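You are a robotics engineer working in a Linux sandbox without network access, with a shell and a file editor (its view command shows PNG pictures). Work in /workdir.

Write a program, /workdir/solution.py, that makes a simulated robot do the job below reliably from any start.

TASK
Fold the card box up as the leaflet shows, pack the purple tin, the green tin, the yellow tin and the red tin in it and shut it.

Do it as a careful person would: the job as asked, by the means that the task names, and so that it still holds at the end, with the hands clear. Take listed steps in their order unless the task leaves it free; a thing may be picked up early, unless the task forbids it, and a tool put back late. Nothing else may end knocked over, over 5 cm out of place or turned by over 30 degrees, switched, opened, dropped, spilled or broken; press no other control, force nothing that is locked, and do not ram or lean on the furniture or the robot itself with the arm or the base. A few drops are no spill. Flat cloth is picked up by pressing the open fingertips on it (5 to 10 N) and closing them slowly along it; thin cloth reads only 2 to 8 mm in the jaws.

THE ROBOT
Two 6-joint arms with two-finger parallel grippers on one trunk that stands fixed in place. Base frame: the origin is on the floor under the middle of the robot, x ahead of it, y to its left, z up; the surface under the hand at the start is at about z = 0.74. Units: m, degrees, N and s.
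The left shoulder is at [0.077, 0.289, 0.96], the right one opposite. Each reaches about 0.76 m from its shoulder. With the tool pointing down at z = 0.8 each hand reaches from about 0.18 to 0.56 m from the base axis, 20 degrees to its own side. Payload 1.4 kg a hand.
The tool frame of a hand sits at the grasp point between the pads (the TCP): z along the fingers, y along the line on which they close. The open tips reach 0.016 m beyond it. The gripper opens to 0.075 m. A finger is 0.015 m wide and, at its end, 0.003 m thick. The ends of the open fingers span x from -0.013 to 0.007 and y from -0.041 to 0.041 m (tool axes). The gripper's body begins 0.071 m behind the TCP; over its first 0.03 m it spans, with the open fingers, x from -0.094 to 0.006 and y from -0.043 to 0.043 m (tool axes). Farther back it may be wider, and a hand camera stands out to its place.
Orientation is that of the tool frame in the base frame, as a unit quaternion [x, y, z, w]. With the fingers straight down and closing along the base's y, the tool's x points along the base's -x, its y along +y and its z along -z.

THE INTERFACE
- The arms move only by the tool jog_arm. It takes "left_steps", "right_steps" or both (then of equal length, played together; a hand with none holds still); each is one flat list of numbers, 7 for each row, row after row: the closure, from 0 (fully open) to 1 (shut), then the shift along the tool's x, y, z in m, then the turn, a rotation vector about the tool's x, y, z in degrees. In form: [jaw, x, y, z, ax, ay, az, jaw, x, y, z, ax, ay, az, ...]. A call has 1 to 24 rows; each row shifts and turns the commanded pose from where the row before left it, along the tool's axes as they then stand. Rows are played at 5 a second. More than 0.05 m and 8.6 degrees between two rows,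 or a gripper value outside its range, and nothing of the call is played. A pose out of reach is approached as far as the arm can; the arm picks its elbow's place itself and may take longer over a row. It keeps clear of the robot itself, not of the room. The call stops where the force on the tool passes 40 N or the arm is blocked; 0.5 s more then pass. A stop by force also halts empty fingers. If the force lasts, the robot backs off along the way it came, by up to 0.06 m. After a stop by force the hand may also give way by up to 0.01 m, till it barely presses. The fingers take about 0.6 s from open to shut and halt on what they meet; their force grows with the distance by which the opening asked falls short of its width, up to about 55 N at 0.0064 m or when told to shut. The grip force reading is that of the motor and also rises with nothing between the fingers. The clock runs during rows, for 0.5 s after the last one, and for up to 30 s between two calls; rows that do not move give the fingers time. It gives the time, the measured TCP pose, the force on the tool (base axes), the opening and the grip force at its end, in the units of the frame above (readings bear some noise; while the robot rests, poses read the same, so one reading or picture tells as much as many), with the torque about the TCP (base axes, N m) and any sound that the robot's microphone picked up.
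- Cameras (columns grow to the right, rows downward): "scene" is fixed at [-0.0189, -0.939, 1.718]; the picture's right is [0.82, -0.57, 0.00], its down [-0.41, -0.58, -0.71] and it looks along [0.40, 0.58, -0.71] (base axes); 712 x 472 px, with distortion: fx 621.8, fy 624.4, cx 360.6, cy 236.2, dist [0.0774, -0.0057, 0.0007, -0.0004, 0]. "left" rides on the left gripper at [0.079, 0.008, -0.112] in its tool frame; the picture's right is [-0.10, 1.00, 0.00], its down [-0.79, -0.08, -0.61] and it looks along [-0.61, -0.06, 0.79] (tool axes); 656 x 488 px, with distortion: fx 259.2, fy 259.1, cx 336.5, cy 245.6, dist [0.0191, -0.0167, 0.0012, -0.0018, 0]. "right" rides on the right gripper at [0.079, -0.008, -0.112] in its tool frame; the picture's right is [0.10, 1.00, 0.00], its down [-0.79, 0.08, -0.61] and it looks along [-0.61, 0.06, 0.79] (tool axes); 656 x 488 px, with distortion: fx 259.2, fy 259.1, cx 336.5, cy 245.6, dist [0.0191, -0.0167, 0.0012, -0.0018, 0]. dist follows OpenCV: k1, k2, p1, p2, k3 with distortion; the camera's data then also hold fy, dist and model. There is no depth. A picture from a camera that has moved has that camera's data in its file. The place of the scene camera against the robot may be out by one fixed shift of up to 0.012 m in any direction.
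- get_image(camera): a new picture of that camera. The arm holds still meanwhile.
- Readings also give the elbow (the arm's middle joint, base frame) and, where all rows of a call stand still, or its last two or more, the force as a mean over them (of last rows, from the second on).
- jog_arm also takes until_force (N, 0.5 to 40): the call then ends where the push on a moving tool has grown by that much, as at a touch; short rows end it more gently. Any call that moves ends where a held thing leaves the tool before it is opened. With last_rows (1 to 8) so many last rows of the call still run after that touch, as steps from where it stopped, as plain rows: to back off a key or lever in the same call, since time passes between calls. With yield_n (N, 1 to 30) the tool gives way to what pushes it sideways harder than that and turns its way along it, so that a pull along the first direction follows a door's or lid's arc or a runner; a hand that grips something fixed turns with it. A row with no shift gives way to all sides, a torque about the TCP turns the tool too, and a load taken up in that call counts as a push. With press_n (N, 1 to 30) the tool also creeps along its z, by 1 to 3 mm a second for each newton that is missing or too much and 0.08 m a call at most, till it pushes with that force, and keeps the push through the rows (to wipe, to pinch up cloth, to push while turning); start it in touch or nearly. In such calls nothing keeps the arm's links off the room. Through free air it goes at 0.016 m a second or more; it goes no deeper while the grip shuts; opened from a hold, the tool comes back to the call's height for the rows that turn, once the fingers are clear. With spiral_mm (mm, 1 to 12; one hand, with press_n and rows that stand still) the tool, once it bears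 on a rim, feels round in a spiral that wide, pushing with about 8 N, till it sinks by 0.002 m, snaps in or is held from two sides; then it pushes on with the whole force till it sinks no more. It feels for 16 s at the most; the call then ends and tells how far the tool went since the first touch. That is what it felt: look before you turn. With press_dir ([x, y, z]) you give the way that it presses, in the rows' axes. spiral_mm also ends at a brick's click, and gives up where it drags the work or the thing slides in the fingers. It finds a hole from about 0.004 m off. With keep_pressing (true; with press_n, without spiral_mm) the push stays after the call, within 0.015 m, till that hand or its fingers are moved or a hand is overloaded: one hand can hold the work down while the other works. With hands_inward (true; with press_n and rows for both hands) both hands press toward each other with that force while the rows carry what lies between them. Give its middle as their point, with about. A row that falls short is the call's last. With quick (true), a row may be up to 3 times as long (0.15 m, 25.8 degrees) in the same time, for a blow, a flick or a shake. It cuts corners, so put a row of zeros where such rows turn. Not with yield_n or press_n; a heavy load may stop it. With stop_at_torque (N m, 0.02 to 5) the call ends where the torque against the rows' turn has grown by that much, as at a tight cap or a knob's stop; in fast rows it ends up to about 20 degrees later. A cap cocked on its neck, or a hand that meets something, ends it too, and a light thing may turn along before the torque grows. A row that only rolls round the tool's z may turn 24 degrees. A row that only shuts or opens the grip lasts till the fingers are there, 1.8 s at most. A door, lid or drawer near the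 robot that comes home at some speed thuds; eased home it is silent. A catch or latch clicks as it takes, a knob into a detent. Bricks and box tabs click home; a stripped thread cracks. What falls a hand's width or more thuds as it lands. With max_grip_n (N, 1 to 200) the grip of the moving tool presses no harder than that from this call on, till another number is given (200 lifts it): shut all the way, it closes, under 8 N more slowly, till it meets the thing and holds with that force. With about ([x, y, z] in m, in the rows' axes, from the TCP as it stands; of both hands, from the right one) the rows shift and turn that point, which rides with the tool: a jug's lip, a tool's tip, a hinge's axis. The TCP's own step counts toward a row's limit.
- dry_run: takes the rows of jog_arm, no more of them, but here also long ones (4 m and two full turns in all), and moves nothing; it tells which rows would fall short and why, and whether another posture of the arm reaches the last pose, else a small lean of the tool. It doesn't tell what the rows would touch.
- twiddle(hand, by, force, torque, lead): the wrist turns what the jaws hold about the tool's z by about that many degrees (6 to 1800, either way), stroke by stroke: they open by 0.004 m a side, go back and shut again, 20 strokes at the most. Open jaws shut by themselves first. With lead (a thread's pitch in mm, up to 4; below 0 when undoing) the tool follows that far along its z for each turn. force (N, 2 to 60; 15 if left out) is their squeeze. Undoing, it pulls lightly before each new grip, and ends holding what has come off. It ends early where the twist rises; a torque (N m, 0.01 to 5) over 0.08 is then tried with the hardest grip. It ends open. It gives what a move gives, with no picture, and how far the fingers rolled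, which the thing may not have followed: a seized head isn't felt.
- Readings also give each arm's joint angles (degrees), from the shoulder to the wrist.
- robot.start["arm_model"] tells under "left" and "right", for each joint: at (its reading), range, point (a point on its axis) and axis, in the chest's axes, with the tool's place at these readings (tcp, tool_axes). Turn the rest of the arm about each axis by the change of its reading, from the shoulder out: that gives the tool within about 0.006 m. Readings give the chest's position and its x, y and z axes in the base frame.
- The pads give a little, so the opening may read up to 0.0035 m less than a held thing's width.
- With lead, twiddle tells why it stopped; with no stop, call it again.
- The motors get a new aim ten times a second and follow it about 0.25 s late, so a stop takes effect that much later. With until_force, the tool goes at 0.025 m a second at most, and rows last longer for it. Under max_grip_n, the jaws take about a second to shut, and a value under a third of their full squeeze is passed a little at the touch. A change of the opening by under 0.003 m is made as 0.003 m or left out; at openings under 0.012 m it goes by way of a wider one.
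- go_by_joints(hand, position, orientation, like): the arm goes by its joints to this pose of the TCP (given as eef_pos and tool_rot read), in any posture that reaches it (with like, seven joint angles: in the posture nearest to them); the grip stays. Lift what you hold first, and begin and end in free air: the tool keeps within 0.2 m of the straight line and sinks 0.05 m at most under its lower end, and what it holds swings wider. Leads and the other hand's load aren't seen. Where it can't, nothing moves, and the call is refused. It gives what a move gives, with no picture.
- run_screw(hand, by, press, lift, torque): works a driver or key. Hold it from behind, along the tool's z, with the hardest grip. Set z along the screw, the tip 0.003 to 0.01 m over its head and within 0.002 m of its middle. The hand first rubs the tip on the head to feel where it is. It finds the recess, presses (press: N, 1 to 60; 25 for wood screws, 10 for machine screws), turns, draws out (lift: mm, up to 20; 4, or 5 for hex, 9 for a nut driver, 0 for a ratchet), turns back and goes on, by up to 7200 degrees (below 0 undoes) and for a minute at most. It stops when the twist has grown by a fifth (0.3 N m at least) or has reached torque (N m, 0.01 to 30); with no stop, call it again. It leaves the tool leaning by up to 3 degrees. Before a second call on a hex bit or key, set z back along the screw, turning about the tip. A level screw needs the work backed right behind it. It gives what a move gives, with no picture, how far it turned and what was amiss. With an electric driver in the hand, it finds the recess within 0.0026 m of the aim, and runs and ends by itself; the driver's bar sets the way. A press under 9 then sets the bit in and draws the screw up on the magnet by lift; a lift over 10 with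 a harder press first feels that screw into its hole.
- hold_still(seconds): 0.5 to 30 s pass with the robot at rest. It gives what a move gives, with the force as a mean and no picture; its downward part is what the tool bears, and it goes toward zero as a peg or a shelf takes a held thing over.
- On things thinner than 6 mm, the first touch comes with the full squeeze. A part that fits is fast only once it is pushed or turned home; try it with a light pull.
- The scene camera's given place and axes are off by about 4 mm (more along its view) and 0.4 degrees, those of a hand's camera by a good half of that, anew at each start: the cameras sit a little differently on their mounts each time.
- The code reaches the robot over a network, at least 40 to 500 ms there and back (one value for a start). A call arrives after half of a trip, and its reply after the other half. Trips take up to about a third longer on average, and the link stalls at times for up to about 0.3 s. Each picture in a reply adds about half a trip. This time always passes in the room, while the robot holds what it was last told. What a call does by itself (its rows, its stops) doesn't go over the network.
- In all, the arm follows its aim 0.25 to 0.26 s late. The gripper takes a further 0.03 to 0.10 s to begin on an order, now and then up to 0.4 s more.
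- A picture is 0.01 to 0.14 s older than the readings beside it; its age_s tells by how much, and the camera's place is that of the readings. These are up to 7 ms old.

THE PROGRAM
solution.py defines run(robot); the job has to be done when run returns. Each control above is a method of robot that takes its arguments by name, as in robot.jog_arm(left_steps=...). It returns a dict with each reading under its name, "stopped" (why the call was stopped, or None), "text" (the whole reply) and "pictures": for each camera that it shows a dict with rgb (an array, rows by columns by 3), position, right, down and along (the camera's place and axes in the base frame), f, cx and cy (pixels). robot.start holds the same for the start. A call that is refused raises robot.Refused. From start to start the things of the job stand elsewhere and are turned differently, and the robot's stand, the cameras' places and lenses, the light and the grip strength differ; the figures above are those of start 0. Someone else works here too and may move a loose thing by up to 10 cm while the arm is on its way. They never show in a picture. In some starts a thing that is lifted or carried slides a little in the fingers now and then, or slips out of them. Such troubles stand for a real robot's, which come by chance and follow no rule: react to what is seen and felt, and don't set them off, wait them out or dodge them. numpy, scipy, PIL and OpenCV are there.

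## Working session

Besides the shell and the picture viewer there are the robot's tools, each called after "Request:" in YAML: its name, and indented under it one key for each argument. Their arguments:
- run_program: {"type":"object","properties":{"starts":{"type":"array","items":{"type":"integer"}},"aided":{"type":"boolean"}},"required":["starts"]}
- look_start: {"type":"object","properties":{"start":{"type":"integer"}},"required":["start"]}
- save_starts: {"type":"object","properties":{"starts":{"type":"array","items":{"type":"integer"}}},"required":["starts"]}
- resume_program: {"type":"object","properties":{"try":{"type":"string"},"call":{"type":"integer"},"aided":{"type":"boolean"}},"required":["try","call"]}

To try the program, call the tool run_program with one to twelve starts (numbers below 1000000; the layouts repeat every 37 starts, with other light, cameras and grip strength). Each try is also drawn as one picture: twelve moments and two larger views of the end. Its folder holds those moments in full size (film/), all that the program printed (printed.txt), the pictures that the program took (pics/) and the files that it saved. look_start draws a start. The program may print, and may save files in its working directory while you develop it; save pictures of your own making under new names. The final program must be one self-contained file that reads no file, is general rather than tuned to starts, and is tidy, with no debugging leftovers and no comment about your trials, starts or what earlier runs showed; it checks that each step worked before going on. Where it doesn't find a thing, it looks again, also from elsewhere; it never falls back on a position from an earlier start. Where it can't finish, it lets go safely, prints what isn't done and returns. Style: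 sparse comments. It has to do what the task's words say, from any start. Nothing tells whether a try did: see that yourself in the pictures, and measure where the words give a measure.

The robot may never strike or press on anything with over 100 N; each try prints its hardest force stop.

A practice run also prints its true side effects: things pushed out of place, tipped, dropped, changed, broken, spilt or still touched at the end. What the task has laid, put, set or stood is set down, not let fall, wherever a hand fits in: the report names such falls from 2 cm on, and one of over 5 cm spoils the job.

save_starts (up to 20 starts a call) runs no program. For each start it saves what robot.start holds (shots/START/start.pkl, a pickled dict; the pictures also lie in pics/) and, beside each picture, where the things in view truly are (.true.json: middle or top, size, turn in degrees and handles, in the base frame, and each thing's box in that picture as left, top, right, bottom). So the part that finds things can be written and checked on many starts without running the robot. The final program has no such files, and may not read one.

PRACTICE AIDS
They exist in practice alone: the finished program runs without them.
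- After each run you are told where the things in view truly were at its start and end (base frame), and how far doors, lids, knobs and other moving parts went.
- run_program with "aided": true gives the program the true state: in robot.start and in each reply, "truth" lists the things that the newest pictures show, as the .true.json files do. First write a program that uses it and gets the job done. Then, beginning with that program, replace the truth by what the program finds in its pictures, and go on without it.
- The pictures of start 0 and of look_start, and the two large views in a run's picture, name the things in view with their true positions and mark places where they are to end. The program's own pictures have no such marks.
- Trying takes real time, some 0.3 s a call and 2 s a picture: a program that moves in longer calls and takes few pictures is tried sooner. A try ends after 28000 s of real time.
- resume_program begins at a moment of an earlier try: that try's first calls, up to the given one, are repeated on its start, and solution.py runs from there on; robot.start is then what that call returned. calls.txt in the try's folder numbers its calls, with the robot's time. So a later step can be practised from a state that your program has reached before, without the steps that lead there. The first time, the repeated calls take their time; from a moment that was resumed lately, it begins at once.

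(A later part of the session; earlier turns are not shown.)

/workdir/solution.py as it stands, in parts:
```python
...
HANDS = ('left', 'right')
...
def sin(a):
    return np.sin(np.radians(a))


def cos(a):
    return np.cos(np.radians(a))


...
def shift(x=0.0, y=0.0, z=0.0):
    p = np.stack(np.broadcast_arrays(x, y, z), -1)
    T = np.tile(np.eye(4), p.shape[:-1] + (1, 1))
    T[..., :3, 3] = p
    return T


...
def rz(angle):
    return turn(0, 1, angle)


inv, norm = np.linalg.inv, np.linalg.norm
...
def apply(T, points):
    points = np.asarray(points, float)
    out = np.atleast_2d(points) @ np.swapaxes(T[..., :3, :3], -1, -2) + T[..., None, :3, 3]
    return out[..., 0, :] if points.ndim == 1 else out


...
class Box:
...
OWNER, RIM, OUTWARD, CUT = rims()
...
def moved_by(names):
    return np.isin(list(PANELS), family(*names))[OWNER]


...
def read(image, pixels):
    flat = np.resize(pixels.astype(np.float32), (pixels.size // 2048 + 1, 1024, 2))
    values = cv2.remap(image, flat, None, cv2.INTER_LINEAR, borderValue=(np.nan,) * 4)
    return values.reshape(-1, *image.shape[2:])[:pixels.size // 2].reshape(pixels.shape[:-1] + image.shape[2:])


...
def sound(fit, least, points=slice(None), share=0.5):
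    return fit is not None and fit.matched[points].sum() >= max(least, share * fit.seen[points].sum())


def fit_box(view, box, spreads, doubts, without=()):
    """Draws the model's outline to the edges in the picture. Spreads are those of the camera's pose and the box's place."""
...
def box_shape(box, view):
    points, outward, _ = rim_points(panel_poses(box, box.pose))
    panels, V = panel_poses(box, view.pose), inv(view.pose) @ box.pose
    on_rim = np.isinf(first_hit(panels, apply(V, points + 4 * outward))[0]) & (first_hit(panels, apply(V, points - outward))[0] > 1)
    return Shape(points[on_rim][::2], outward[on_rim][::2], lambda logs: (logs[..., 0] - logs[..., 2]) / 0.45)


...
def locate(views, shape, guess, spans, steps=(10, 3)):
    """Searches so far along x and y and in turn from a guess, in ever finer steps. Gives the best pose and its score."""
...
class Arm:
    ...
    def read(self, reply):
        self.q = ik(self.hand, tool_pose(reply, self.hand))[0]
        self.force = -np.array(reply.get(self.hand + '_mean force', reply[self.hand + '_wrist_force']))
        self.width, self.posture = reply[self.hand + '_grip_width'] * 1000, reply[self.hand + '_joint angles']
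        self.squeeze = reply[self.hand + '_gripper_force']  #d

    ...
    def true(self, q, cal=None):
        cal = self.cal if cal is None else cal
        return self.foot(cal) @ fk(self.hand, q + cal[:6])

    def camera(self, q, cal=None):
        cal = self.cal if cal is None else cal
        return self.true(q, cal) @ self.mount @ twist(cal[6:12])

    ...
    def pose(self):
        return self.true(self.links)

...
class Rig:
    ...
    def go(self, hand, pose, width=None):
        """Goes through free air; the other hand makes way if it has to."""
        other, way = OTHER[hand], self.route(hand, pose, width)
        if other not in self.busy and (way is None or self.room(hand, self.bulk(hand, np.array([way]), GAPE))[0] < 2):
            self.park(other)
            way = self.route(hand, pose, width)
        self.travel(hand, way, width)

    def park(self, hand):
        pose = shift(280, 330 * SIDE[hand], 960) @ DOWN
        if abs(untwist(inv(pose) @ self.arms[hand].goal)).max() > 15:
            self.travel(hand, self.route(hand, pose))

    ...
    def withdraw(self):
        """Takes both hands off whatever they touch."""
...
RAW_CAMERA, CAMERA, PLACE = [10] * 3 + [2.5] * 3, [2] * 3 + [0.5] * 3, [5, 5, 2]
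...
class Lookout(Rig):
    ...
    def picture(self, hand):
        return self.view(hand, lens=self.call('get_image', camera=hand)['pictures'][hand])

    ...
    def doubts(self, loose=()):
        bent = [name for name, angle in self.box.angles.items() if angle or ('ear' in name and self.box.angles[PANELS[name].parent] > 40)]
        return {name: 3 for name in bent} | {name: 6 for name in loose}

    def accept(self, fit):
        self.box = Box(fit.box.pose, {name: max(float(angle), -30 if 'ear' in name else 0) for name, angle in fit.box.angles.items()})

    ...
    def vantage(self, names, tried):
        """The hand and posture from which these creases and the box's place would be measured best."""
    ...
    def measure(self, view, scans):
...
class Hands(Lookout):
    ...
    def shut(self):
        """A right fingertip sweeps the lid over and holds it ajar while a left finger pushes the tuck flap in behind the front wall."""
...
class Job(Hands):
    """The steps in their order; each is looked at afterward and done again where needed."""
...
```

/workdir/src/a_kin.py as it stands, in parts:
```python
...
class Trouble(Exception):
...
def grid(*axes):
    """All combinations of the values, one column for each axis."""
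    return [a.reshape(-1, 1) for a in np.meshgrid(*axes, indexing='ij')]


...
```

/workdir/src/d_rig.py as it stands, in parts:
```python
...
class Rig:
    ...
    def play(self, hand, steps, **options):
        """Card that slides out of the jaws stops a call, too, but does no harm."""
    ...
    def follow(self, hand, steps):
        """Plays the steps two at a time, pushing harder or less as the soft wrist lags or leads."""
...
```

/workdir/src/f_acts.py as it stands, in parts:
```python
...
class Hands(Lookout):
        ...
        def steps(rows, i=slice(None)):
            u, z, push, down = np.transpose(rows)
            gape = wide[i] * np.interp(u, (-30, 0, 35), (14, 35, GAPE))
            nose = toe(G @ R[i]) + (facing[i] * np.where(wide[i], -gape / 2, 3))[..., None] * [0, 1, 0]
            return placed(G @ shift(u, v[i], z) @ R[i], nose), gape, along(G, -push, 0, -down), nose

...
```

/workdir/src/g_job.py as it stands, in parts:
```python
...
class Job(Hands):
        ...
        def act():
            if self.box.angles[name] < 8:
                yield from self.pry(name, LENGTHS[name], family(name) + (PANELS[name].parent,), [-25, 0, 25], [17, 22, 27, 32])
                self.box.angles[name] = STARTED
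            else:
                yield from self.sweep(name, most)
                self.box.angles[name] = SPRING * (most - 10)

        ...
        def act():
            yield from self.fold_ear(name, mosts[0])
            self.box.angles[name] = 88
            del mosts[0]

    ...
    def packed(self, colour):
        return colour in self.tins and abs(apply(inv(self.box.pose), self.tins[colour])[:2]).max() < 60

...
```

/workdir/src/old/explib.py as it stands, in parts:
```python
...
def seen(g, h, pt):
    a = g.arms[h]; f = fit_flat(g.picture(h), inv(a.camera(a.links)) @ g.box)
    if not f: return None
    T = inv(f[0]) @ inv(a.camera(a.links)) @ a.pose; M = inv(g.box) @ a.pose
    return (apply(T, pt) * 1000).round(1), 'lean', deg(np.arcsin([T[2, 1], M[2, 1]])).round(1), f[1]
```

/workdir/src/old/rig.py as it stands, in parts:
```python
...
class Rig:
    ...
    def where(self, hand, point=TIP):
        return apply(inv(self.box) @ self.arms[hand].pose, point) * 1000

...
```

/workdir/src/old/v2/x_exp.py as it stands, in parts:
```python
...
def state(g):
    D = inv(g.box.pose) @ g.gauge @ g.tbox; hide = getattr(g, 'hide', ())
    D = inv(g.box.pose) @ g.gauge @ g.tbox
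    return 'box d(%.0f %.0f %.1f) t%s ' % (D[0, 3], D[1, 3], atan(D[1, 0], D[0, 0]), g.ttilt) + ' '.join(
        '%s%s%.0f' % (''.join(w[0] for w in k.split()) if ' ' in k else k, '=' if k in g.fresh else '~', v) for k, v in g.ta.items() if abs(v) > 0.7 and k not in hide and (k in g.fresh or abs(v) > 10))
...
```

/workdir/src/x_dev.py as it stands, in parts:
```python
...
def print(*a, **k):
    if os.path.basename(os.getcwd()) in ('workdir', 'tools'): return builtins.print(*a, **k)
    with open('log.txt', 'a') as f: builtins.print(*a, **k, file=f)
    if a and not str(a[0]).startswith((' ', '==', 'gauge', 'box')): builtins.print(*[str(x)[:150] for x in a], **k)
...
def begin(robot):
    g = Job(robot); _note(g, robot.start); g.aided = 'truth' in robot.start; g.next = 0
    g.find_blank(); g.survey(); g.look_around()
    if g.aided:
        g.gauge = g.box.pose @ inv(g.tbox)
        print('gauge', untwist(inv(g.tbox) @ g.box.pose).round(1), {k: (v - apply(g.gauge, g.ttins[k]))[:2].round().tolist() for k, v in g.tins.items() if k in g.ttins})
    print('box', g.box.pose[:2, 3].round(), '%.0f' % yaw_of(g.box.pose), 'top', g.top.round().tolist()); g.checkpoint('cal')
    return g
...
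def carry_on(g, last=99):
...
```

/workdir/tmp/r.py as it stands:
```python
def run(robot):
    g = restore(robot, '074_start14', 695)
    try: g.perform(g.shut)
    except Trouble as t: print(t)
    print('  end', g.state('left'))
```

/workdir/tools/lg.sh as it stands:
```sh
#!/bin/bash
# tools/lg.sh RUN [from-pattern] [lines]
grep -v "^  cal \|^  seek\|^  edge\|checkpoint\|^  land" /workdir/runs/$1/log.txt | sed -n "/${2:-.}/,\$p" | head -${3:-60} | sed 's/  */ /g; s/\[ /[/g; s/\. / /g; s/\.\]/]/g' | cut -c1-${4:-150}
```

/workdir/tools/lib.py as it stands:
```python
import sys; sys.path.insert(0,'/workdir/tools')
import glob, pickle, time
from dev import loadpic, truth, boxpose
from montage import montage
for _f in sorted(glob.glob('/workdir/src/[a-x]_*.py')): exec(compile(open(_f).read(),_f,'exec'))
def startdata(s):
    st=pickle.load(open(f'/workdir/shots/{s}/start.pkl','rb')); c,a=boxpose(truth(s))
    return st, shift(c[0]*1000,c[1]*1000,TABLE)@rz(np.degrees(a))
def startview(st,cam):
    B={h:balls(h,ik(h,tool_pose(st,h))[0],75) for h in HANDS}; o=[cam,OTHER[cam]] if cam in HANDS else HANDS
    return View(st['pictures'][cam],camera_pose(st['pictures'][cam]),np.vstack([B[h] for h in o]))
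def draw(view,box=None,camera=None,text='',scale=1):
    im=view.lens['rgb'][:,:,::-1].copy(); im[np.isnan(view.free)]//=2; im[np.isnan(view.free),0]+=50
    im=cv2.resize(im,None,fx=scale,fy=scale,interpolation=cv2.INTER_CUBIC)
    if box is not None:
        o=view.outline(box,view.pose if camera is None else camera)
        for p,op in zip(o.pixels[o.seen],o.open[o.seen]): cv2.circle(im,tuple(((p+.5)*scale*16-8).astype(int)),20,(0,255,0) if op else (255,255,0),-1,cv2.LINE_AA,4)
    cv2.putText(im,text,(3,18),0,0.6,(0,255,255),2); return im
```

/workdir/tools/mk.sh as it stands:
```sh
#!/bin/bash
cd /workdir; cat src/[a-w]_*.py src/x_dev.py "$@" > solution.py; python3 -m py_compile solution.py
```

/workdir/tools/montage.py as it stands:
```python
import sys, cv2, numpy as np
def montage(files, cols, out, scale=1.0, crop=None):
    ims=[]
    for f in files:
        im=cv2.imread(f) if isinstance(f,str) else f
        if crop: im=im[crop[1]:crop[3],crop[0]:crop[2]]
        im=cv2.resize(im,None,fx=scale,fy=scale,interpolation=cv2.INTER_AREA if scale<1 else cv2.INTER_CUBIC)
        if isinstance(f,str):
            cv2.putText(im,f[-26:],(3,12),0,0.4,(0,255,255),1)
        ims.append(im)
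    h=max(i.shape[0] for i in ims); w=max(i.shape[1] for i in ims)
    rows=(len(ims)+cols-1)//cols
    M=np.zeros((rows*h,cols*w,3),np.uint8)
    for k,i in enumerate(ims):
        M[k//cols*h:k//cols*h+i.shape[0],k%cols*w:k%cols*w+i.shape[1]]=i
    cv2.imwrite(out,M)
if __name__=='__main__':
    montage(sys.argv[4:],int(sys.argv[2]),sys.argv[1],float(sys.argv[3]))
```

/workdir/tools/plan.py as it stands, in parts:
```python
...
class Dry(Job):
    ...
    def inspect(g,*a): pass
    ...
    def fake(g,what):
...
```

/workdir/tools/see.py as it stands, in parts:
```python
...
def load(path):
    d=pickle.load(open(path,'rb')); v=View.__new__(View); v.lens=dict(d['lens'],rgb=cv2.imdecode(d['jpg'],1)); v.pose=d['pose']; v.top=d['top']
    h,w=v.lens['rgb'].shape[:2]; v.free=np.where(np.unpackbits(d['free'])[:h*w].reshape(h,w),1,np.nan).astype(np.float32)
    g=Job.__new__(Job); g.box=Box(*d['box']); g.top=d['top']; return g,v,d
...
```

Request:
resume_program:
  try: "074_start14"
  call: 695
  aided: true

```text
start 14: the program ran to its end; ended at 1559 s after 54 calls; force stops 0; side effects: none; picture: runs/077_start14/film.png
truly, at the start (base frame, m): card box middle [0.42, -0.063, 0.741], turned 176.0 degrees; purple tin middle [0.335, 0.222, 0.75], turned -83.0 degrees; card box inside top [0.42, -0.065, 0.743], turned 176.0 degrees; green tin middle [0.441, 0.176, 0.75], turned -104.0 degrees; yellow tin middle [0.526, 0.184, 0.75], turned -70.0 degrees; red tin middle [0.612, 0.214, 0.75], turned 82.0 degrees; card box right side middle [0.308, -0.056, 0.741], turned to 0.0 degrees (shut 90.0, open 0.0); card box right back ear middle [0.301, -0.168, 0.741], turned to 0.0 degrees (shut 90.0, open 0.0); card box right front ear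 middle [0.315, 0.056, 0.741], turned to -0.0 degrees (shut 90.0, open 0.0); card box inner wall middle [0.431, 0.106, 0.741], turned to -0.0 degrees (shut 90.0, open 0.0); card box back wall middle [0.413, -0.175, 0.741], turned to -0.0 degrees (shut 90.0, open 0.0); card box right lid wing middle [0.304, -0.279, 0.741], turned to 0.0 degrees (shut 90.0, open 0.0); card box front wall middle [0.427, 0.049, 0.741], turned to -0.0 degrees (shut 90.0, open 0.0); card box wall top middle [0.429, 0.078, 0.741], turned to -0.0 degrees (shut 90.0, open 0.0); card box lid middle [0.406, -0.282, 0.741], turned to 0.0 degrees (shut 90.0, open 0.0); card box left side middle [0.532, -0.07, 0.741], turned to 0.0 degrees (shut 90.0, open 0.0)
truly, at the end (base frame, m): card box middle [0.403, 0.028, 0.741], turned 177.0 degrees; card box inside top [0.403, 0.026, 0.743], turned 177.0 degrees; card box wall top middle [0.408, 0.111, 0.793], turned to 82.6 degrees (shut 90.0, open 0.0); card box front wall middle [0.408, 0.114, 0.767], turned to 89.5 degrees (shut 90.0, open 0.0); card box inner wall middle [0.408, 0.107, 0.768], turned to 96.5 degrees (shut 90.0, open 0.0); card box lid flap middle [0.408, 0.103, 0.765], turned to 86.2 degrees (shut 90.0, open 0.0); card box right front ear middle [0.351, 0.114, 0.767], turned to 89.6 degrees (shut 90.0, open 0.0); card box lid middle [0.403, 0.021, 0.789], turned to 93.8 degrees (shut 90.0, open 0.0); card box right lid wing middle [0.323, 0.029, 0.769], turned to 95.4 degrees (shut 90.0, open 0.0); card box right side middle [0.317, 0.033, 0.767], turned to 89.6 degrees (shut 90.0, open 0.0); card box left side middle [0.49, 0.023, 0.767], turned to 89.6 degrees (shut 90.0, open 0.0); card box back wall middle [0.398, -0.059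, 0.767], turned to 88.6 degrees (shut 90.0, open 0.0); card box right back ear middle [0.341, -0.052, 0.767], turned to 89.5 degrees (shut 90.0, open 0.0); box leaflet middle [0.735, -0.094, 0.873], turned -92.0 degrees
truly, parts that move: card box right side turns from 90 (shut) to 0 (open) degrees: 0 at the start, 0 to 89.6 on the way, 89.6 at the end; card box right back ear turns from 90 (shut) to 0 (open) degrees: 0 at the start, 0 to 90.7 on the way, 89.5 at the end; card box right front ear turns from 90 (shut) to 0 (open) degrees: -0 at the start, -0 to 89.9 on the way, 89.6 at the end; card box inner wall turns from 90 (shut) to 0 (open) degrees: -0 at the start, -0 to 96.5 on the way, 96.5 at the end; card box back wall turns from 90 (shut) to 0 (open) degrees: -0 at the start, -0 to 90.5 on the way, 88.6 at the end; card box right lid wing turns from 90 (shut) to 0 (open) degrees: 0 at the start, 0 to 95.4 on the way, 95.4 at the end; card box front wall turns from 90 (shut) to 0 (open) degrees: -0 at the start, -0 to 89.5 on the way, 89.5 at the end; card box wall top turns from 90 (shut) to 0 (open) degrees: -0 at the start, -0 to 82.7 on the way, 82.6 at the end
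```

```bash
cd /workdir; ls runs | tail -2; tools/lg.sh 077_start14 . 40 170
```

```text
076_start14
077_start14
 plan shut the lid 0.77 cost 0.10 work 0.77 hold 1.25 gap 2.53
 v [0] roll [0] tilt [32] cant [0] L [0] [0] [0]
 look #697 right 204/277 fix [-2.6 -1.9 0.9] d(1 1 0.2) front=86/90 inner=90/96
 look #699 left 168/194 fix [0.4 1.7 -0.3] d(0 -0 -0.1) inner=90/96 fw=89/96
 swept l[2 92 42] F[-1 0 1] r[1 -23 78] F[1 0 -2] d(1 2 0.7) inner=96 back=90 front=90 lid=68 tuck=57 fw=95
 ready l[1 115 58] F[0 0 1] r[1 -22 76] F[1 2 -2] d(1 3 0.7) inner=96 front=90 tuck=57 fw=95
 push 2 l[0 105 58] F[3 -2 -2] r[0 -24 73] F[-1 -1 -2] d(1 3 0.7) inner=96 front=90 lid=72 fw=95
 push 4 l[0 99 57] F[1 -5 2] r[1 -24 76] F[-0 4 -7] d(1 3 0.7) inner=96 front=90 tuck=67 fw=95
 push 6 l[1 92 56] F[1 -3 2] r[0 -23 77] F[-2 4 -11] d(1 3 0.7) inner=96 front=90 tuck=80 fw=95
 push 8 l[1 80 55] F[3 -4 3] r[-0 -24 77] F[-2 6 -11] d(1 3 0.7) inner=96 front=90 tuck=93 fw=95
 pushed l[2 79 55] F[-0 -3 4] r[-0 -24 77] F[-1 5 -12] d(1 3 0.7) inner=96 front=90 tuck=94 fw=95
 lag right 0 [1 3 -4] [-4 8 -21]
 lag right 2 [2 4 -7] [-3 11 -28]
 lag right 4 [3 5 -6] [-2 10 -29]
 down l[1 82 53] F[1 -5 0] r[-4 -24 72] F[-2 10 -29] d(-0 4 0.7) inner=96 front=90 tuck=91 fw=95
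 off l[2 114 57] F[-2 1 0] r[-1 -21 54] F[-0 0 -4] d(-0 4 0.7) nbe=90 inner=96 front=90 lid=92 tuck=88
 lag right 0 [1 3 7] [1 2 -8]
 lag right 2 [1 2 -0] [-2 2 -20]
 lag right 4 [0 2 -0] [-2 1 -18]
 home l[2 114 57] F[-2 1 1] r[-1 -20 52] F[-2 1 -18] d(-0 4 0.7) nbe=91 inner=96 front=90 lid=93 tuck=87
 end d(-0 4 0.5) inner=96 front=90 lid=94 tuck=86 fw=95
```

```bash
cd /workdir; tools/e <<'E'
cut('f',"        y, z, tip, shove, lift = np.transpose([(89, 42","        u, facing, lean = grid",'''        y, z, tip, shove, lift = np.transpose([(89, 42, 45, 0.5, 0), (114, 59, 15, 0, 0), (109, 59, 15, 0.5, 0), (104, 59, 15, 1.5, 0.5),
                                               (99, 59, 15, 2.5, 1), (94, 59, 15, 3.2, 1.3), (89, 59, 15, 3.8, 1.5), (84, 59, 16, 4.3, 1.7),
                                               (79, 59, 17, 4.8, 2), (75, 59, 18, 5, 2)])
''')
cut('f',"            for k in (2, 4, 6, 8):","            print('  pushed'",'''            bias = np.zeros(3)
            for k in (2, 4, 6, 8):
                self.play('right', [steps[28]._replace(force=steps[28].force * (1 + k / 6))] * 2)
                bias = self.follow('left', tucks[k:k + 2], bias)
                print('  push', k, self.tips(), self.state('left'))  #d
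            self.follow('left', tucks[-1:] * 6, bias)
''')
sub('d',"def follow(self, hand, steps):","def follow(self, hand, steps, bias=np.zeros(3)):")
sub('d',"arm, bias = self.arms[hand], np.zeros(3)\n        for k in range(0, len(steps), 2):","arm = self.arms[hand]\n        for k in range(0, len(steps), 2):")
sub('d',"                raise Trouble(f'the {hand} hand is held up')\n","                raise Trouble(f'the {hand} hand is held up')\n        return bias\n")
E
tools/mk.sh tmp/r.py
```

```text
(no output)
```

Request:
resume_program:
  try: "074_start14"
  call: 695
  aided: true

```text
start 14: the program ran to its end; ended at 1561 s after 55 calls; force stops 0; side effects: none; picture: runs/078_start14/film.png
truly, at the start (base frame, m): card box middle [0.42, -0.063, 0.741], turned 176.0 degrees; purple tin middle [0.335, 0.222, 0.75], turned -83.0 degrees; card box inside top [0.42, -0.065, 0.743], turned 176.0 degrees; green tin middle [0.441, 0.176, 0.75], turned -104.0 degrees; yellow tin middle [0.526, 0.184, 0.75], turned -70.0 degrees; red tin middle [0.612, 0.214, 0.75], turned 82.0 degrees; card box right side middle [0.308, -0.056, 0.741], turned to 0.0 degrees (shut 90.0, open 0.0); card box right back ear middle [0.301, -0.168, 0.741], turned to 0.0 degrees (shut 90.0, open 0.0); card box right front ear middle [0.315, 0.056, 0.741], turned to -0.0 degrees (shut 90.0, open 0.0); card box inner wall middle [0.431, 0.106, 0.741], turned to -0.0 degrees (shut 90.0, open 0.0); card box back wall middle [0.413, -0.175, 0.741], turned to -0.0 degrees (shut 90.0, open 0.0); card box right lid wing middle [0.304, -0.279, 0.741], turned to 0.0 degrees (shut 90.0, open 0.0); card box front wall middle [0.427, 0.049, 0.741], turned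 to -0.0 degrees (shut 90.0, open 0.0); card box wall top middle [0.429, 0.078, 0.741], turned to -0.0 degrees (shut 90.0, open 0.0); card box lid middle [0.406, -0.282, 0.741], turned to 0.0 degrees (shut 90.0, open 0.0); card box left side middle [0.532, -0.07, 0.741], turned to 0.0 degrees (shut 90.0, open 0.0)
truly, at the end (base frame, m): card box middle [0.403, 0.027, 0.741], turned 177.0 degrees; card box inside top [0.403, 0.025, 0.743], turned 177.0 degrees; card box wall top middle [0.408, 0.11, 0.793], turned to 82.6 degrees (shut 90.0, open 0.0); card box front wall middle [0.408, 0.113, 0.767], turned to 89.5 degrees (shut 90.0, open 0.0); card box inner wall middle [0.408, 0.106, 0.768], turned to 96.5 degrees (shut 90.0, open 0.0); card box lid flap middle [0.408, 0.102, 0.765], turned to 85.1 degrees (shut 90.0, open 0.0); card box right front ear middle [0.351, 0.113, 0.767], turned to 89.6 degrees (shut 90.0, open 0.0); card box lid middle [0.403, 0.02, 0.789], turned to 94.6 degrees (shut 90.0, open 0.0); card box right lid wing middle [0.323, 0.027, 0.769], turned to 94.9 degrees (shut 90.0, open 0.0); card box left lid wing middle [0.483, 0.017, 0.769], turned to 94.9 degrees (shut 90.0, open 0.0); card box right side middle [0.317, 0.032, 0.767], turned to 89.7 degrees (shut 90.0, open 0.0); card box left side middle [0.49, 0.022, 0.767], turned to 89.7 degrees (shut 90.0, open 0.0); card box back wall middle [0.398, -0.061, 0.767], turned to 87.7 degrees (shut 90.0, open 0.0); card box right back ear middle [0.34, -0.053, 0.767], turned to 89.5 degrees (shut 90.0, open 0.0); box leaflet middle [0.735, -0.094, 0.873], turned -92.0 degrees
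truly, parts that move: card box right side turns from 90 (shut) to 0 (open) degrees: 0 at the start, 0 to 89.7 on the way, 89.7 at the end; card box right back ear turns from 90 (shut) to 0 (open) degrees: 0 at the start, 0 to 90.2 on the way, 89.5 at the end; card box right front ear turns from 90 (shut) to 0 (open) degrees: -0 at the start, -0 to 89.9 on the way, 89.6 at the end; card box inner wall turns from 90 (shut) to 0 (open) degrees: -0 at the start, -0 to 96.5 on the way, 96.5 at the end; card box back wall turns from 90 (shut) to 0 (open) degrees: -0 at the start, -0 to 90.5 on the way, 87.7 at the end; card box right lid wing turns from 90 (shut) to 0 (open) degrees: 0 at the start, 0 to 95.4 on the way, 94.9 at the end; card box front wall turns from 90 (shut) to 0 (open) degrees: -0 at the start, -0 to 89.5 on the way, 89.5 at the end; card box wall top turns from 90 (shut) to 0 (open) degrees: -0 at the start, -0 to 82.7 on the way, 82.6 at the end
```

```bash
cd /workdir; tools/lg.sh 078_start14 swept 40 170
```

```text
 swept l[2 91 42] F[-1 -1 1] r[2 -24 78] F[3 1 -2] d(1 2 0.3) inner=96 back=90 front=90 lid=68 tuck=57 fw=95
 ready l[2 114 59] F[0 -0 1] r[2 -24 76] F[3 2 -2] d(1 3 0.3) inner=96 front=90 tuck=57 fw=95
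 push 2 l[1 104 60] F[2 -2 -0] r[3 -25 76] F[-0 -2 -2] d(1 3 0.3) inner=96 front=90 tuck=57 fw=95
 push 4 l[1 100 58] F[1 -4 2] r[1 -24 77] F[-2 2 -9] d(1 3 0.3) inner=96 front=90 tuck=64 fw=95
 push 6 l[1 88 57] F[4 -5 4] r[1 -25 79] F[-1 5 -11] d(-0 3 0.3) inner=96 front=90 lid=65 tuck=86 fw=95
 push 8 l[1 73 58] F[3 -3 4] r[1 -25 80] F[-1 4 -14] d(-0 3 0.3) inner=96 front=90 lid=65 tuck=108 fw=95
 lag left 0 [-1 7 -0] [-0 -2 4]
 lag left 2 [-1 7 -1] [-0 -2 3]
 pushed l[1 71 60] F[1 -2 3] r[1 -25 78] F[-0 3 -9] d(-0 3 0.3) inner=96 front=90 lid=66 tuck=108 fw=95
 lag right 4 [-1 3 7] [2 3 -6]
 down l[0 80 58] F[1 -4 1] r[1 -22 59] F[2 3 -6] d(-0 3 0.4) nbe=89 inner=96 back=87 front=90 lid=88 tuck=90
 off l[3 114 59] F[-3 1 0] r[1 -22 57] F[0 -0 -3] d(-0 3 0.4) nbe=90 inner=96 back=87 front=90 lid=90 tuck=89
 lag right 0 [-0 3 7] [2 2 -9]
 home l[3 114 59] F[-2 1 1] r[-0 -19 51] F[-0 3 -16] d(-0 3 0.4) nbe=90 inner=96 front=90 lid=92 tuck=88
 end d(-0 3 0.4) inner=96 front=90 lid=95 tuck=85 fw=95
```

```bash
cd /workdir
cat > src/y_run.py <<'E'


def run(robot):
    job = Job(robot)
    try:
        for step in [job.find_blank, job.survey, job.look_around] + job.steps():
            step()
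        print('The box is folded, packed and shut.')
    except (Trouble, robot.Refused) as trouble:
        print(f'Not done: {job.doing}, nor what comes after it ({trouble}).')
        if job.box is None:
            return
        job.withdraw()
    for hand in HANDS:
        with suppress(Trouble, robot.Refused):
            job.park(hand)
E
cat > tools/final.sh <<'E'
#!/bin/bash
cd /workdir; cat src/[a-w]_*.py src/y_run.py | grep -v '#d$' > solution.py; python3 -m py_compile solution.py; wc -l solution.py
E
chmod +x tools/final.sh
tools/e <<'E'
sub('e',"self.sightings, self.places, self.top = [], [], None","self.sightings, self.places, self.top, self.doing = [], [], None, 'find the things'")
cut('e',"    def look(self, hand):","        error = view.pose @ inv(fit.camera)",'''    def refit(self, view, doubts, without=()):
        """Fits the box where it was, or where it has been moved to."""
        place = locate([view], box_shape(self.box, view), self.box.pose, (130, 130, 30))[0]
        fits = [fit_box(view, Box(pose, self.box.angles), CAMERA + PLACE, doubts, without) for pose in (self.box.pose, place)]
        worth = [fit.matched.sum() - 0.4 * fit.seen.sum() if fit else 0 for fit in fits]
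        return fits[int(sound(fits[1], 25) and worth[1] > 1.15 * max(worth[0], 0) + 6)]

    def look(self, hand):
        """Looks at the box from where the hand is about to work. Gives the move that sets planned poses right."""
        view = self.picture(hand)
        fit = self.refit(view, self.doubts())
        self.record('look', hand, view, fit)  #d
        if not sound(fit, 15):
            if fit and fit.matched.sum() < 0.4 * fit.seen.sum() > 16:
                raise Trouble('the box does not look as it did')
            return np.eye(4)
        if norm(apply(inv(self.box.pose) @ fit.box.pose, RIM) - RIM, axis=1).mean() > 14:
            self.box.pose = fit.box.pose
            raise Trouble('the box has been moved')
''')
cut('e',"        fit = fit_box(view, self.box, CAMERA + PLACE, steady, names)","        box = fit.box\n",'''        fit = self.refit(view, steady, names)
        if not sound(fit, 20):
            return None
''')
cut('e',"        names, tried = [name for angles in scans for name in angles], []","    def measure(",'''        names, tried, faint = [name for angles in scans for name in angles], [], []
        for _ in range(6):
            hand, q = self.vantage(names, tried)
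            tried.append(self.arms[hand].camera(q)[:3, 3])
            try:
                self.go(hand, self.arms[hand].true(q))
            except Trouble:
                self.withdraw()
                continue
            view = self.picture(hand)
            fit = self.measure(view, scans)
            self.record('inspect', hand, view, fit, scans)  #d
            if sound(fit, 30) and all(sound(fit, 6, moved_by(angles), 0.4) for angles in scans):
                found = np.array([fit.box.angles[name] for name in names])
                if all(sound(fit, 6, moved_by(angles), 0.62) for angles in scans) or any(abs(found - earlier).max() < 5 for earlier in faint):
                    return self.accept(fit)
                faint.append(found)
        raise Trouble('could not make out the box')

''')
sub('g',"""            self.box.angles.update(back=88, lid=94, tuck=85)""","""            self.box.angles.update(back=88, lid=94, tuck=85)""")
E
cat > tmp/moved.py <<'E'
exec(open('/workdir/tools/see.py').read().split("if __name__")[0])
import time, collections
rng=np.random.default_rng(1); C=collections.Counter(); T=0
for f in sorted(sum([glob.glob('/workdir/runs/%s/see_*.pkl'%r) for r in sys.argv[1].split(',')],[])):
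    g,v,d=load(f)
    if d['kind']!='look': continue
    ref=fit_box(v,g.box,CAMERA+PLACE,g.doubts()); P=g.box.pose.copy(); out=[]
    if ref is None: continue
    for k in range(4):
        r=[0,20,rng.uniform(25,60),rng.uniform(60,100)][k]; a=rng.choice([0,90,180,270])+rng.normal()*15
        g.box.pose=P@shift(r*cos(a),r*sin(a))@rz(rng.uniform(-8,8)*(k>1)); t=time.time()
        fit=g.refit(v,g.doubts()); T+=time.time()-t
        if not sound(fit,15): o='rej' if fit and fit.matched.sum()<0.4*fit.seen.sum()>16 else 'BLIND'
        else: o='ok' if norm((fit.box.pose-ref.box.pose)[:2,3])<6 else 'moved' if norm(apply(inv(g.box.pose)@fit.box.pose,RIM)-RIM,axis=1).mean()>14 else 'WRONG'
        C[k,o]+=1; out.append(o)
    if out[0]!='ok' or {'WRONG','BLIND'}&set(out): builtins.print(f[-24:],'%d/%d'%(ref.matched.sum(),ref.seen.sum()),out)
builtins.print(sorted(C.items()),T/sum(C.values()))
E
OMP_NUM_THREADS=1 python3 tmp/moved.py '071*,074*,078*'
```

```text
071_start14/see_0294.pkl 164/232 ['ok', 'WRONG', 'ok', 'ok']
071_start14/see_0333.pkl 37/82 ['BLIND', 'WRONG', 'rej', 'rej']
071_start31/see_0089.pkl 59/59 ['ok', 'WRONG', 'ok', 'ok']
071_start31/see_0111.pkl 56/54 ['ok', 'ok', 'WRONG', 'moved']
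071_start31/see_0221.pkl 99/133 ['ok', 'WRONG', 'moved', 'ok']
071_start31/see_0247.pkl 87/118 ['ok', 'WRONG', 'ok', 'ok']
071_start31/see_0268.pkl 74/124 ['WRONG', 'WRONG', 'moved', 'moved']
074_start14/see_0303.pkl 114/132 ['ok', 'WRONG', 'WRONG', 'rej']
074_start14/see_0338.pkl 134/146 ['ok', 'ok', 'ok', 'WRONG']
074_start14/see_0514.pkl 122/149 ['ok', 'WRONG', 'ok', 'ok']
074_start14/see_0777.pkl 120/178 ['ok', 'WRONG', 'moved', 'moved']
074_start14/see_0829.pkl 149/180 ['ok', 'WRONG', 'ok', 'ok']
078_start14/see_0697.pkl 204/276 ['ok', 'WRONG', 'ok', 'ok']
078_start14/see_0699.pkl 164/193 ['ok', 'WRONG', 'ok', 'ok']
[((0, 'BLIND'), 1), ((0, 'WRONG'), 1), ((0, 'ok'), 50), ((1, 'WRONG'), 12), ((1, 'moved'), 3), ((1, 'ok'), 37), ((2, 'WRONG'), 2), ((2, 'moved'), 4), ((2, 'ok'), 45), ((2, 'rej'), 1), ((3, 'WRONG'), 1), ((3, 'moved'), 6), ((3, 'ok'), 43), ((3, 'rej'), 2)] 0.4795969140071135
```

```bash
cd /workdir; python3 - <<'E'
s=open('tmp/moved.py').read()
s=s.replace("norm((fit.box.pose-ref.box.pose)[:2,3])<6","norm(apply(v.pose@inv(fit.camera)@fit.box.pose@inv(v.pose@inv(ref.camera)@ref.box.pose),d['tip'])-d['tip'])<4")
s=s.replace("C[k,o]+=1; out.append(o)","C[k,o]+=1; out.append(o); out+=['%d/%d'%(fit.matched.sum(),fit.seen.sum())]*(o in('WRONG','BLIND') and fit is not None)")
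open('tmp/moved.py','w').write(s)
E
OMP_NUM_THREADS=1 python3 tmp/moved.py '071*,074*,078*'
```

```text
071_start14/see_0333.pkl 37/82 ['BLIND', '37/82', 'WRONG', '42/76', 'rej', 'rej']
071_start31/see_0089.pkl 59/59 ['ok', 'WRONG', '55/57', 'moved', 'ok']
071_start31/see_0111.pkl 56/54 ['ok', 'ok', 'WRONG', '52/57', 'moved']
071_start31/see_0221.pkl 99/133 ['ok', 'WRONG', '86/150', 'moved', 'ok']
071_start31/see_0247.pkl 87/118 ['ok', 'WRONG', '69/111', 'ok', 'ok']
071_start31/see_0268.pkl 74/124 ['WRONG', '113/158', 'WRONG', '115/162', 'moved', 'moved']
074_start14/see_0303.pkl 114/132 ['ok', 'WRONG', '97/129', 'WRONG', '83/119', 'rej']
074_start14/see_0338.pkl 134/146 ['ok', 'ok', 'ok', 'WRONG', '94/144']
074_start14/see_0777.pkl 120/178 ['ok', 'WRONG', '142/214', 'moved', 'moved']
074_start14/see_0829.pkl 149/180 ['ok', 'WRONG', '151/201', 'ok', 'ok']
078_start14/see_0699.pkl 164/193 ['ok', 'WRONG', '165/224', 'ok', 'ok']
[((0, 'BLIND'), 1), ((0, 'WRONG'), 1), ((0, 'ok'), 50), ((1, 'WRONG'), 9), ((1, 'moved'), 1), ((1, 'ok'), 42), ((2, 'WRONG'), 2), ((2, 'moved'), 6), ((2, 'ok'), 43), ((2, 'rej'), 1), ((3, 'WRONG'), 1), ((3, 'moved'), 6), ((3, 'ok'), 43), ((3, 'rej'), 2)] 0.5239739658740851
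```

```bash
cd /workdir; tools/e <<'E'
cut('e',"        place = locate([view], box_shape(self.box, view), self.box.pose, (130, 130, 30))[0]\n        fits = [fit_box(view, Box(pose","    def look(self, hand):",'''        def worth(fit):
            return fit.matched.sum() - 0.4 * fit.seen.sum() if sound(fit, 15) else 0

        best = fit_box(view, self.box, CAMERA + PLACE, doubts, without)
        wide = fit_box(view, self.box, CAMERA + [18, 18, 4], doubts, without)
        for pose in [locate([view], box_shape(self.box, view), self.box.pose, (130, 130, 30))[0]] + ([wide.box.pose] if wide else []):
            fit = fit_box(view, Box(pose, self.box.angles), CAMERA + PLACE, doubts, without)
            if worth(fit) > 1.1 * worth(best) + 4:
                best = fit
        return best

''')
E
OMP_NUM_THREADS=1 python3 tmp/moved.py '071*,074*,078*'; OMP_NUM_THREADS=1 python3 tools/fits.py '071*,074*'
```

```text
071_start14/see_0333.pkl 37/82 ['WRONG', '45/76', 'WRONG', '42/76', 'rej', 'rej']
071_start31/see_0089.pkl 59/59 ['ok', 'WRONG', '55/57', 'moved', 'ok']
071_start31/see_0111.pkl 56/54 ['ok', 'ok', 'WRONG', '52/57', 'moved']
071_start31/see_0221.pkl 99/133 ['ok', 'WRONG', '93/144', 'moved', 'ok']
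071_start31/see_0247.pkl 87/118 ['ok', 'WRONG', '79/114', 'ok', 'ok']
071_start31/see_0268.pkl 74/124 ['WRONG', '113/158', 'WRONG', '115/162', 'moved', 'moved']
074_start14/see_0303.pkl 114/132 ['ok', 'WRONG', '97/129', 'ok', 'rej']
074_start14/see_0338.pkl 134/146 ['ok', 'ok', 'ok', 'WRONG', '94/144']
074_start14/see_0777.pkl 120/178 ['WRONG', '146/197', 'WRONG', '142/214', 'moved', 'moved']
078_start14/see_0699.pkl 164/193 ['ok', 'WRONG', '165/224', 'ok', 'ok']
[((0, 'WRONG'), 3), ((0, 'ok'), 49), ((1, 'WRONG'), 8), ((1, 'moved'), 1), ((1, 'ok'), 43), ((2, 'WRONG'), 1), ((2, 'moved'), 6), ((2, 'ok'), 44), ((2, 'rej'), 1), ((3, 'WRONG'), 1), ((3, 'moved'), 6), ((3, 'ok'), 43), ((3, 'rej'), 2)] 0.9951203958346293
071_start14 0200 ok 153/178 19/23 [-1.  1.] {'far front ear': (87, 80)}
071_start14 0348 ok 125/135 36/39 [-1.  1.] {'front': (2, 1), 'top': (9, 0), 'inner': (12, 27)}
071_start14 0351 ok 105/125 35/38 [ 1. -0.] {'front': (1, 1), 'top': (9, 0), 'inner': (13, 27)}
071_start14 0353 ok 83/92 25/27 [-2. -0.] {'front': (4, 1), 'top': (6, 0), 'inner': (10, 27)}
071_start14 0355 ok 103/117 13/13 [-1.  1.] {'front': (3, 1), 'top': (6, 0), 'inner': (10, 27)}
071_start31 0085 none
071_start31 0137 ok 146/202 49/70 [2. 1.] {'far side': (90, 82)}
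071_start31 0217 REJ 119/185 25/51 [2. 2.] {'near side': (71, 82)}
071_start31 0263 REJ 109/153 7/23 [-2.  0.] {'far front ear': (67, -12)}
071_start31 0265 REJ 72/107 7/23 [-3.  0.] {'far front ear': (82, -12)}
071_start31 0293 REJ 63/92 8/23 [-2. -0.] {'far front ear': (88, -10)}
071_start31 0295 REJ 87/134 7/23 [3. 0.] {'far front ear': (93, -10)}
071_start31 0297 REJ 110/151 11/23 [-2.  2.] {'far front ear': (90, -10)}
071_start31 0299 ok 129/168 12/23 [-5.  1.] {'far front ear': (90, -10)}
071_start31 0397 ok 174/254 44/45 [-1.  3.] {'front': (-3, 0), 'top': (2, 1), 'inner': (2, 0)}
074_start14 0223 ok 153/188 18/30 [-1.  3.] {'front': (-1, 0), 'top': (5, 1), 'inner': (11, 14)}
074_start14 0301 ok 130/136 76/83 [-1. -1.] {'front': (88, 90), 'top': (88, 83), 'inner': (89, 96)}
074_start14 0364 REJ 149/185 11/23 [-3.  2.] {'far back ear': (83, 84)}
074_start14 0438 ok 127/162 21/21 [1. 0.] {'near wing': (-5, 0)}
074_start14 0511 ok 120/139 21/21 [-3. -2.] {'far wing': (22, 25)}
074_start14 0548 ok 123/138 18/21 [-2.  1.] {'far wing': (92, 96)}
074_start14 0596 ok 192/262 21/25 [-1.  3.] {'tuck': (63, 57)}
074_start14 0768 REJ 164/236 40/104 [-3.  2.] {'lid': (82, 100)}
074_start14 0772 ok 118/143 56/83 [-3.  4.] {'lid': (92, 98)}
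074_start14 0878 REJ 69/152 17/76 [   5. -122.] {'back': (91, 18), 'lid': (96, 85)}
66 fits 25 listed
```

```bash
cd /workdir; cat tools/plan.py tools/lib.py; ls shots | wc -l
```

```text
"""Planning only: python3 tools/plan.py [-v] starts..."""
exec(open('/workdir/tools/lib.py').read())
ROOM=pickle.load(open('/workdir/tmp/leaflets.pkl','rb'))
import builtins
class Dry(Job):
    verbose=False
    def __init__(g,s):
        st,B=startdata(s); Job.__init__(g,type('R',(),{'start':st})); g.box=Box(B); L,(near,left,right)=ROOM[s]; T=truth(s); g.log=[]
        if s==26: L=shift(642,-75,TABLE)
        left=round((left-22)/50)*50+22 if s not in(26,24,19) else right+745; near=near if near>100 else 120 if s==12 else 170
        g.top=np.array([(near,left-745),(L[0,3],left)]); g.fixtures.update(leaflet=leaflet_solid(L),wall=wall_solid(left-765))
        g.tins={c:np.array(T[c+' tin']['centre'])*1000-[0,0,10] for c in HUES}
        for h in HANDS: g.go(h,shift(280,330*SIDE[h],960)@DOWN)
    def go(g,hand,pose,width=None):
        a=g.arms[hand]; a.q=a.aim=a.solve(pose)[0]; a.command=fk(hand,a.q)
    def park(g,hand): g.go(hand,shift(280,330*SIDE[hand],960)@DOWN)
    def play(g,hand,steps,**k): g.arms[hand].width=54; g.go(hand,steps[-1].pose)
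    def follow(g,hand,steps): pass
    def land(g,hand,pose,point=None): g.go(hand,pose); return 0
    def look(g,hand): return np.eye(4)
    def inspect(g,*a): pass
    def spot(g,hand,colour,place): return place
    def checkpoint(g,n): pass
    def planned(g,what,score,cost,text):
        if getattr(g,'quiet',0): return
        g.log.append((what,score,cost))
        if g.verbose: builtins.print('  plan',what,'%.2f cost %.2f'%(score,cost),text)
    def until(g,what,done,act,check,tries=4):
        for _ in range(2):
            if done(): break
            B=g.box.pose; n=len(g.log); g.arrange(act)
            if g.box.pose is not B: g.log[n:]=[('-> %.0f,%.0f,%.0f'%(*g.box.pose[:2,3],yaw_of(g.box.pose)),-2,0)]
            n=len(g.log)
            try: list(act())
            except Unreachable as e:
                if g.verbose: builtins.print(e)
                g.log[n:]=[(what,-1,0)]; g.busy.clear(); g.fake(what)
    def fake(g,what):
        A=g.box.angles; n=what.split('the ')[1]
        if n=='front wall': A.update(dict(top=6,inner=6) if A['top']<1 else LATCHED|{e+k:90 for e in('near ','far ') for k in('side','front ear')})
        elif n=='back wall': A['back']=29
        elif n=='lid flat': A['back']=3
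        elif n=='lid': A.update(back=88,lid=94)
        elif 'tin' in n: g.tins[n[:-4]]=apply(g.box.pose,[*SPOTS[n[:-4]],3])
        elif 'ear' in n: A[n]=88
        else: A[n]=19 if A[n]<8 else 86 if 'side' in n else 100 if 'wing' in n else 64
def code(what):
    if what[0]=='-': return what.replace(' ','')
    w=what.split(); return ('p' if w[0]=='start' else '')+''.join(x[0] for x in w[2:]).upper()
def report(s,g):
    B=startdata(s)[1]
    builtins.print('%2d %3.0f %4.0f %3.0f lf%3.0f |'%(s,B[0,3],B[1,3],yaw_of(B),g.top[1,0]-B[0,3]),' '.join('%s%s'%(code(w),'' if sc==-2 else '!' if sc<0 else ':%.1f'%sc+('c%.1f'%c if c>1 else '')) for w,sc,c in g.log if sc<0.3 or c>1.6),flush=True)
if __name__=='__main__':
    args=sys.argv[1:]; Dry.verbose='-v' in args
    if not Dry.verbose: print=lambda *a,**k:None
    else: Dry.explain=0.3
    for s in [int(a) for a in args if a!='-v']:
        g=Dry(s)
        for step in g.steps(): step()
        report(s,g)
import sys; sys.path.insert(0,'/workdir/tools')
import glob, pickle, time
from dev import loadpic, truth, boxpose
from montage import montage
for _f in sorted(glob.glob('/workdir/src/[a-x]_*.py')): exec(compile(open(_f).read(),_f,'exec'))
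def startdata(s):
    st=pickle.load(open(f'/workdir/shots/{s}/start.pkl','rb')); c,a=boxpose(truth(s))
    return st, shift(c[0]*1000,c[1]*1000,TABLE)@rz(np.degrees(a))
def startview(st,cam):
    B={h:balls(h,ik(h,tool_pose(st,h))[0],75) for h in HANDS}; o=[cam,OTHER[cam]] if cam in HANDS else HANDS
    return View(st['pictures'][cam],camera_pose(st['pictures'][cam]),np.vstack([B[h] for h in o]))
def draw(view,box=None,camera=None,text='',scale=1):
    im=view.lens['rgb'][:,:,::-1].copy(); im[np.isnan(view.free)]//=2; im[np.isnan(view.free),0]+=50
    im=cv2.resize(im,None,fx=scale,fy=scale,interpolation=cv2.INTER_CUBIC)
    if box is not None:
        o=view.outline(box,view.pose if camera is None else camera)
        for p,op in zip(o.pixels[o.seen],o.open[o.seen]): cv2.circle(im,tuple(((p+.5)*scale*16-8).astype(int)),20,(0,255,0) if op else (255,255,0),-1,cv2.LINE_AA,4)
    cv2.putText(im,text,(3,18),0,0.6,(0,255,255),2); return im
37
```

```bash
cd /workdir; python3 - <<'E'
s=open('tools/plan.py').read()
s=s.replace("""            try: list(act())
            except Unreachable as e:
                if g.verbose: builtins.print(e)
                g.log[n:]=[(what,-1,0)]; g.busy.clear(); g.fake(what)
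""","""            try: next(act())
            except Unreachable as e:
                if g.verbose: builtins.print(e)
                g.log[n:]=[(what,-1,0)]
            g.busy.clear(); g.fake(what)
    def perform(g,slide):
        next(slide()); B=slide.args[1]
        g.tins.update({c:apply(B@inv(g.box.pose),p) for c,p in g.tins.items() if g.packed(c)}); g.box.pose=B
""").replace("dict(top=6,inner=6)","dict(top=4,inner=12)").replace("86 if 'side' in n else 100 if 'wing' in n else 64","80 if 'side' in n else 96 if 'wing' in n else 58").replace("A[n]=88","A[n]=84")
open('tools/plan.py','w').write(s)
E
tools/e <<'E'
sub('g',"""        back, lid = (a[:, 0] for a in grid(np.arange(8, 90, 4), np.arange(0, 96, 4.5)))
""","""        back, lid = (a[:, 0] for a in grid(np.arange(8, 90, 4), np.arange(0, 96, 4.5)))
        states = dict(back=back, lid=lid, tuck=np.where(back + lid > 168, 87.0, 60))
""")
sub('g',"lambda: self.inspect(dict(back=back, lid=lid)))","lambda: self.inspect(states))")
E
(OMP_NUM_THREADS=1 nohup nice -n 19 python3 tools/plan.py $(seq 0 36) > tmp/plan.txt 2>&1 &)
cat > tmp/r.py <<'E'
def run(robot):
    g = begin(robot); carry_on(g)
E
tools/mk.sh tmp/r.py; sleep 60; cat tmp/plan.txt
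```

```text
(no output)
```

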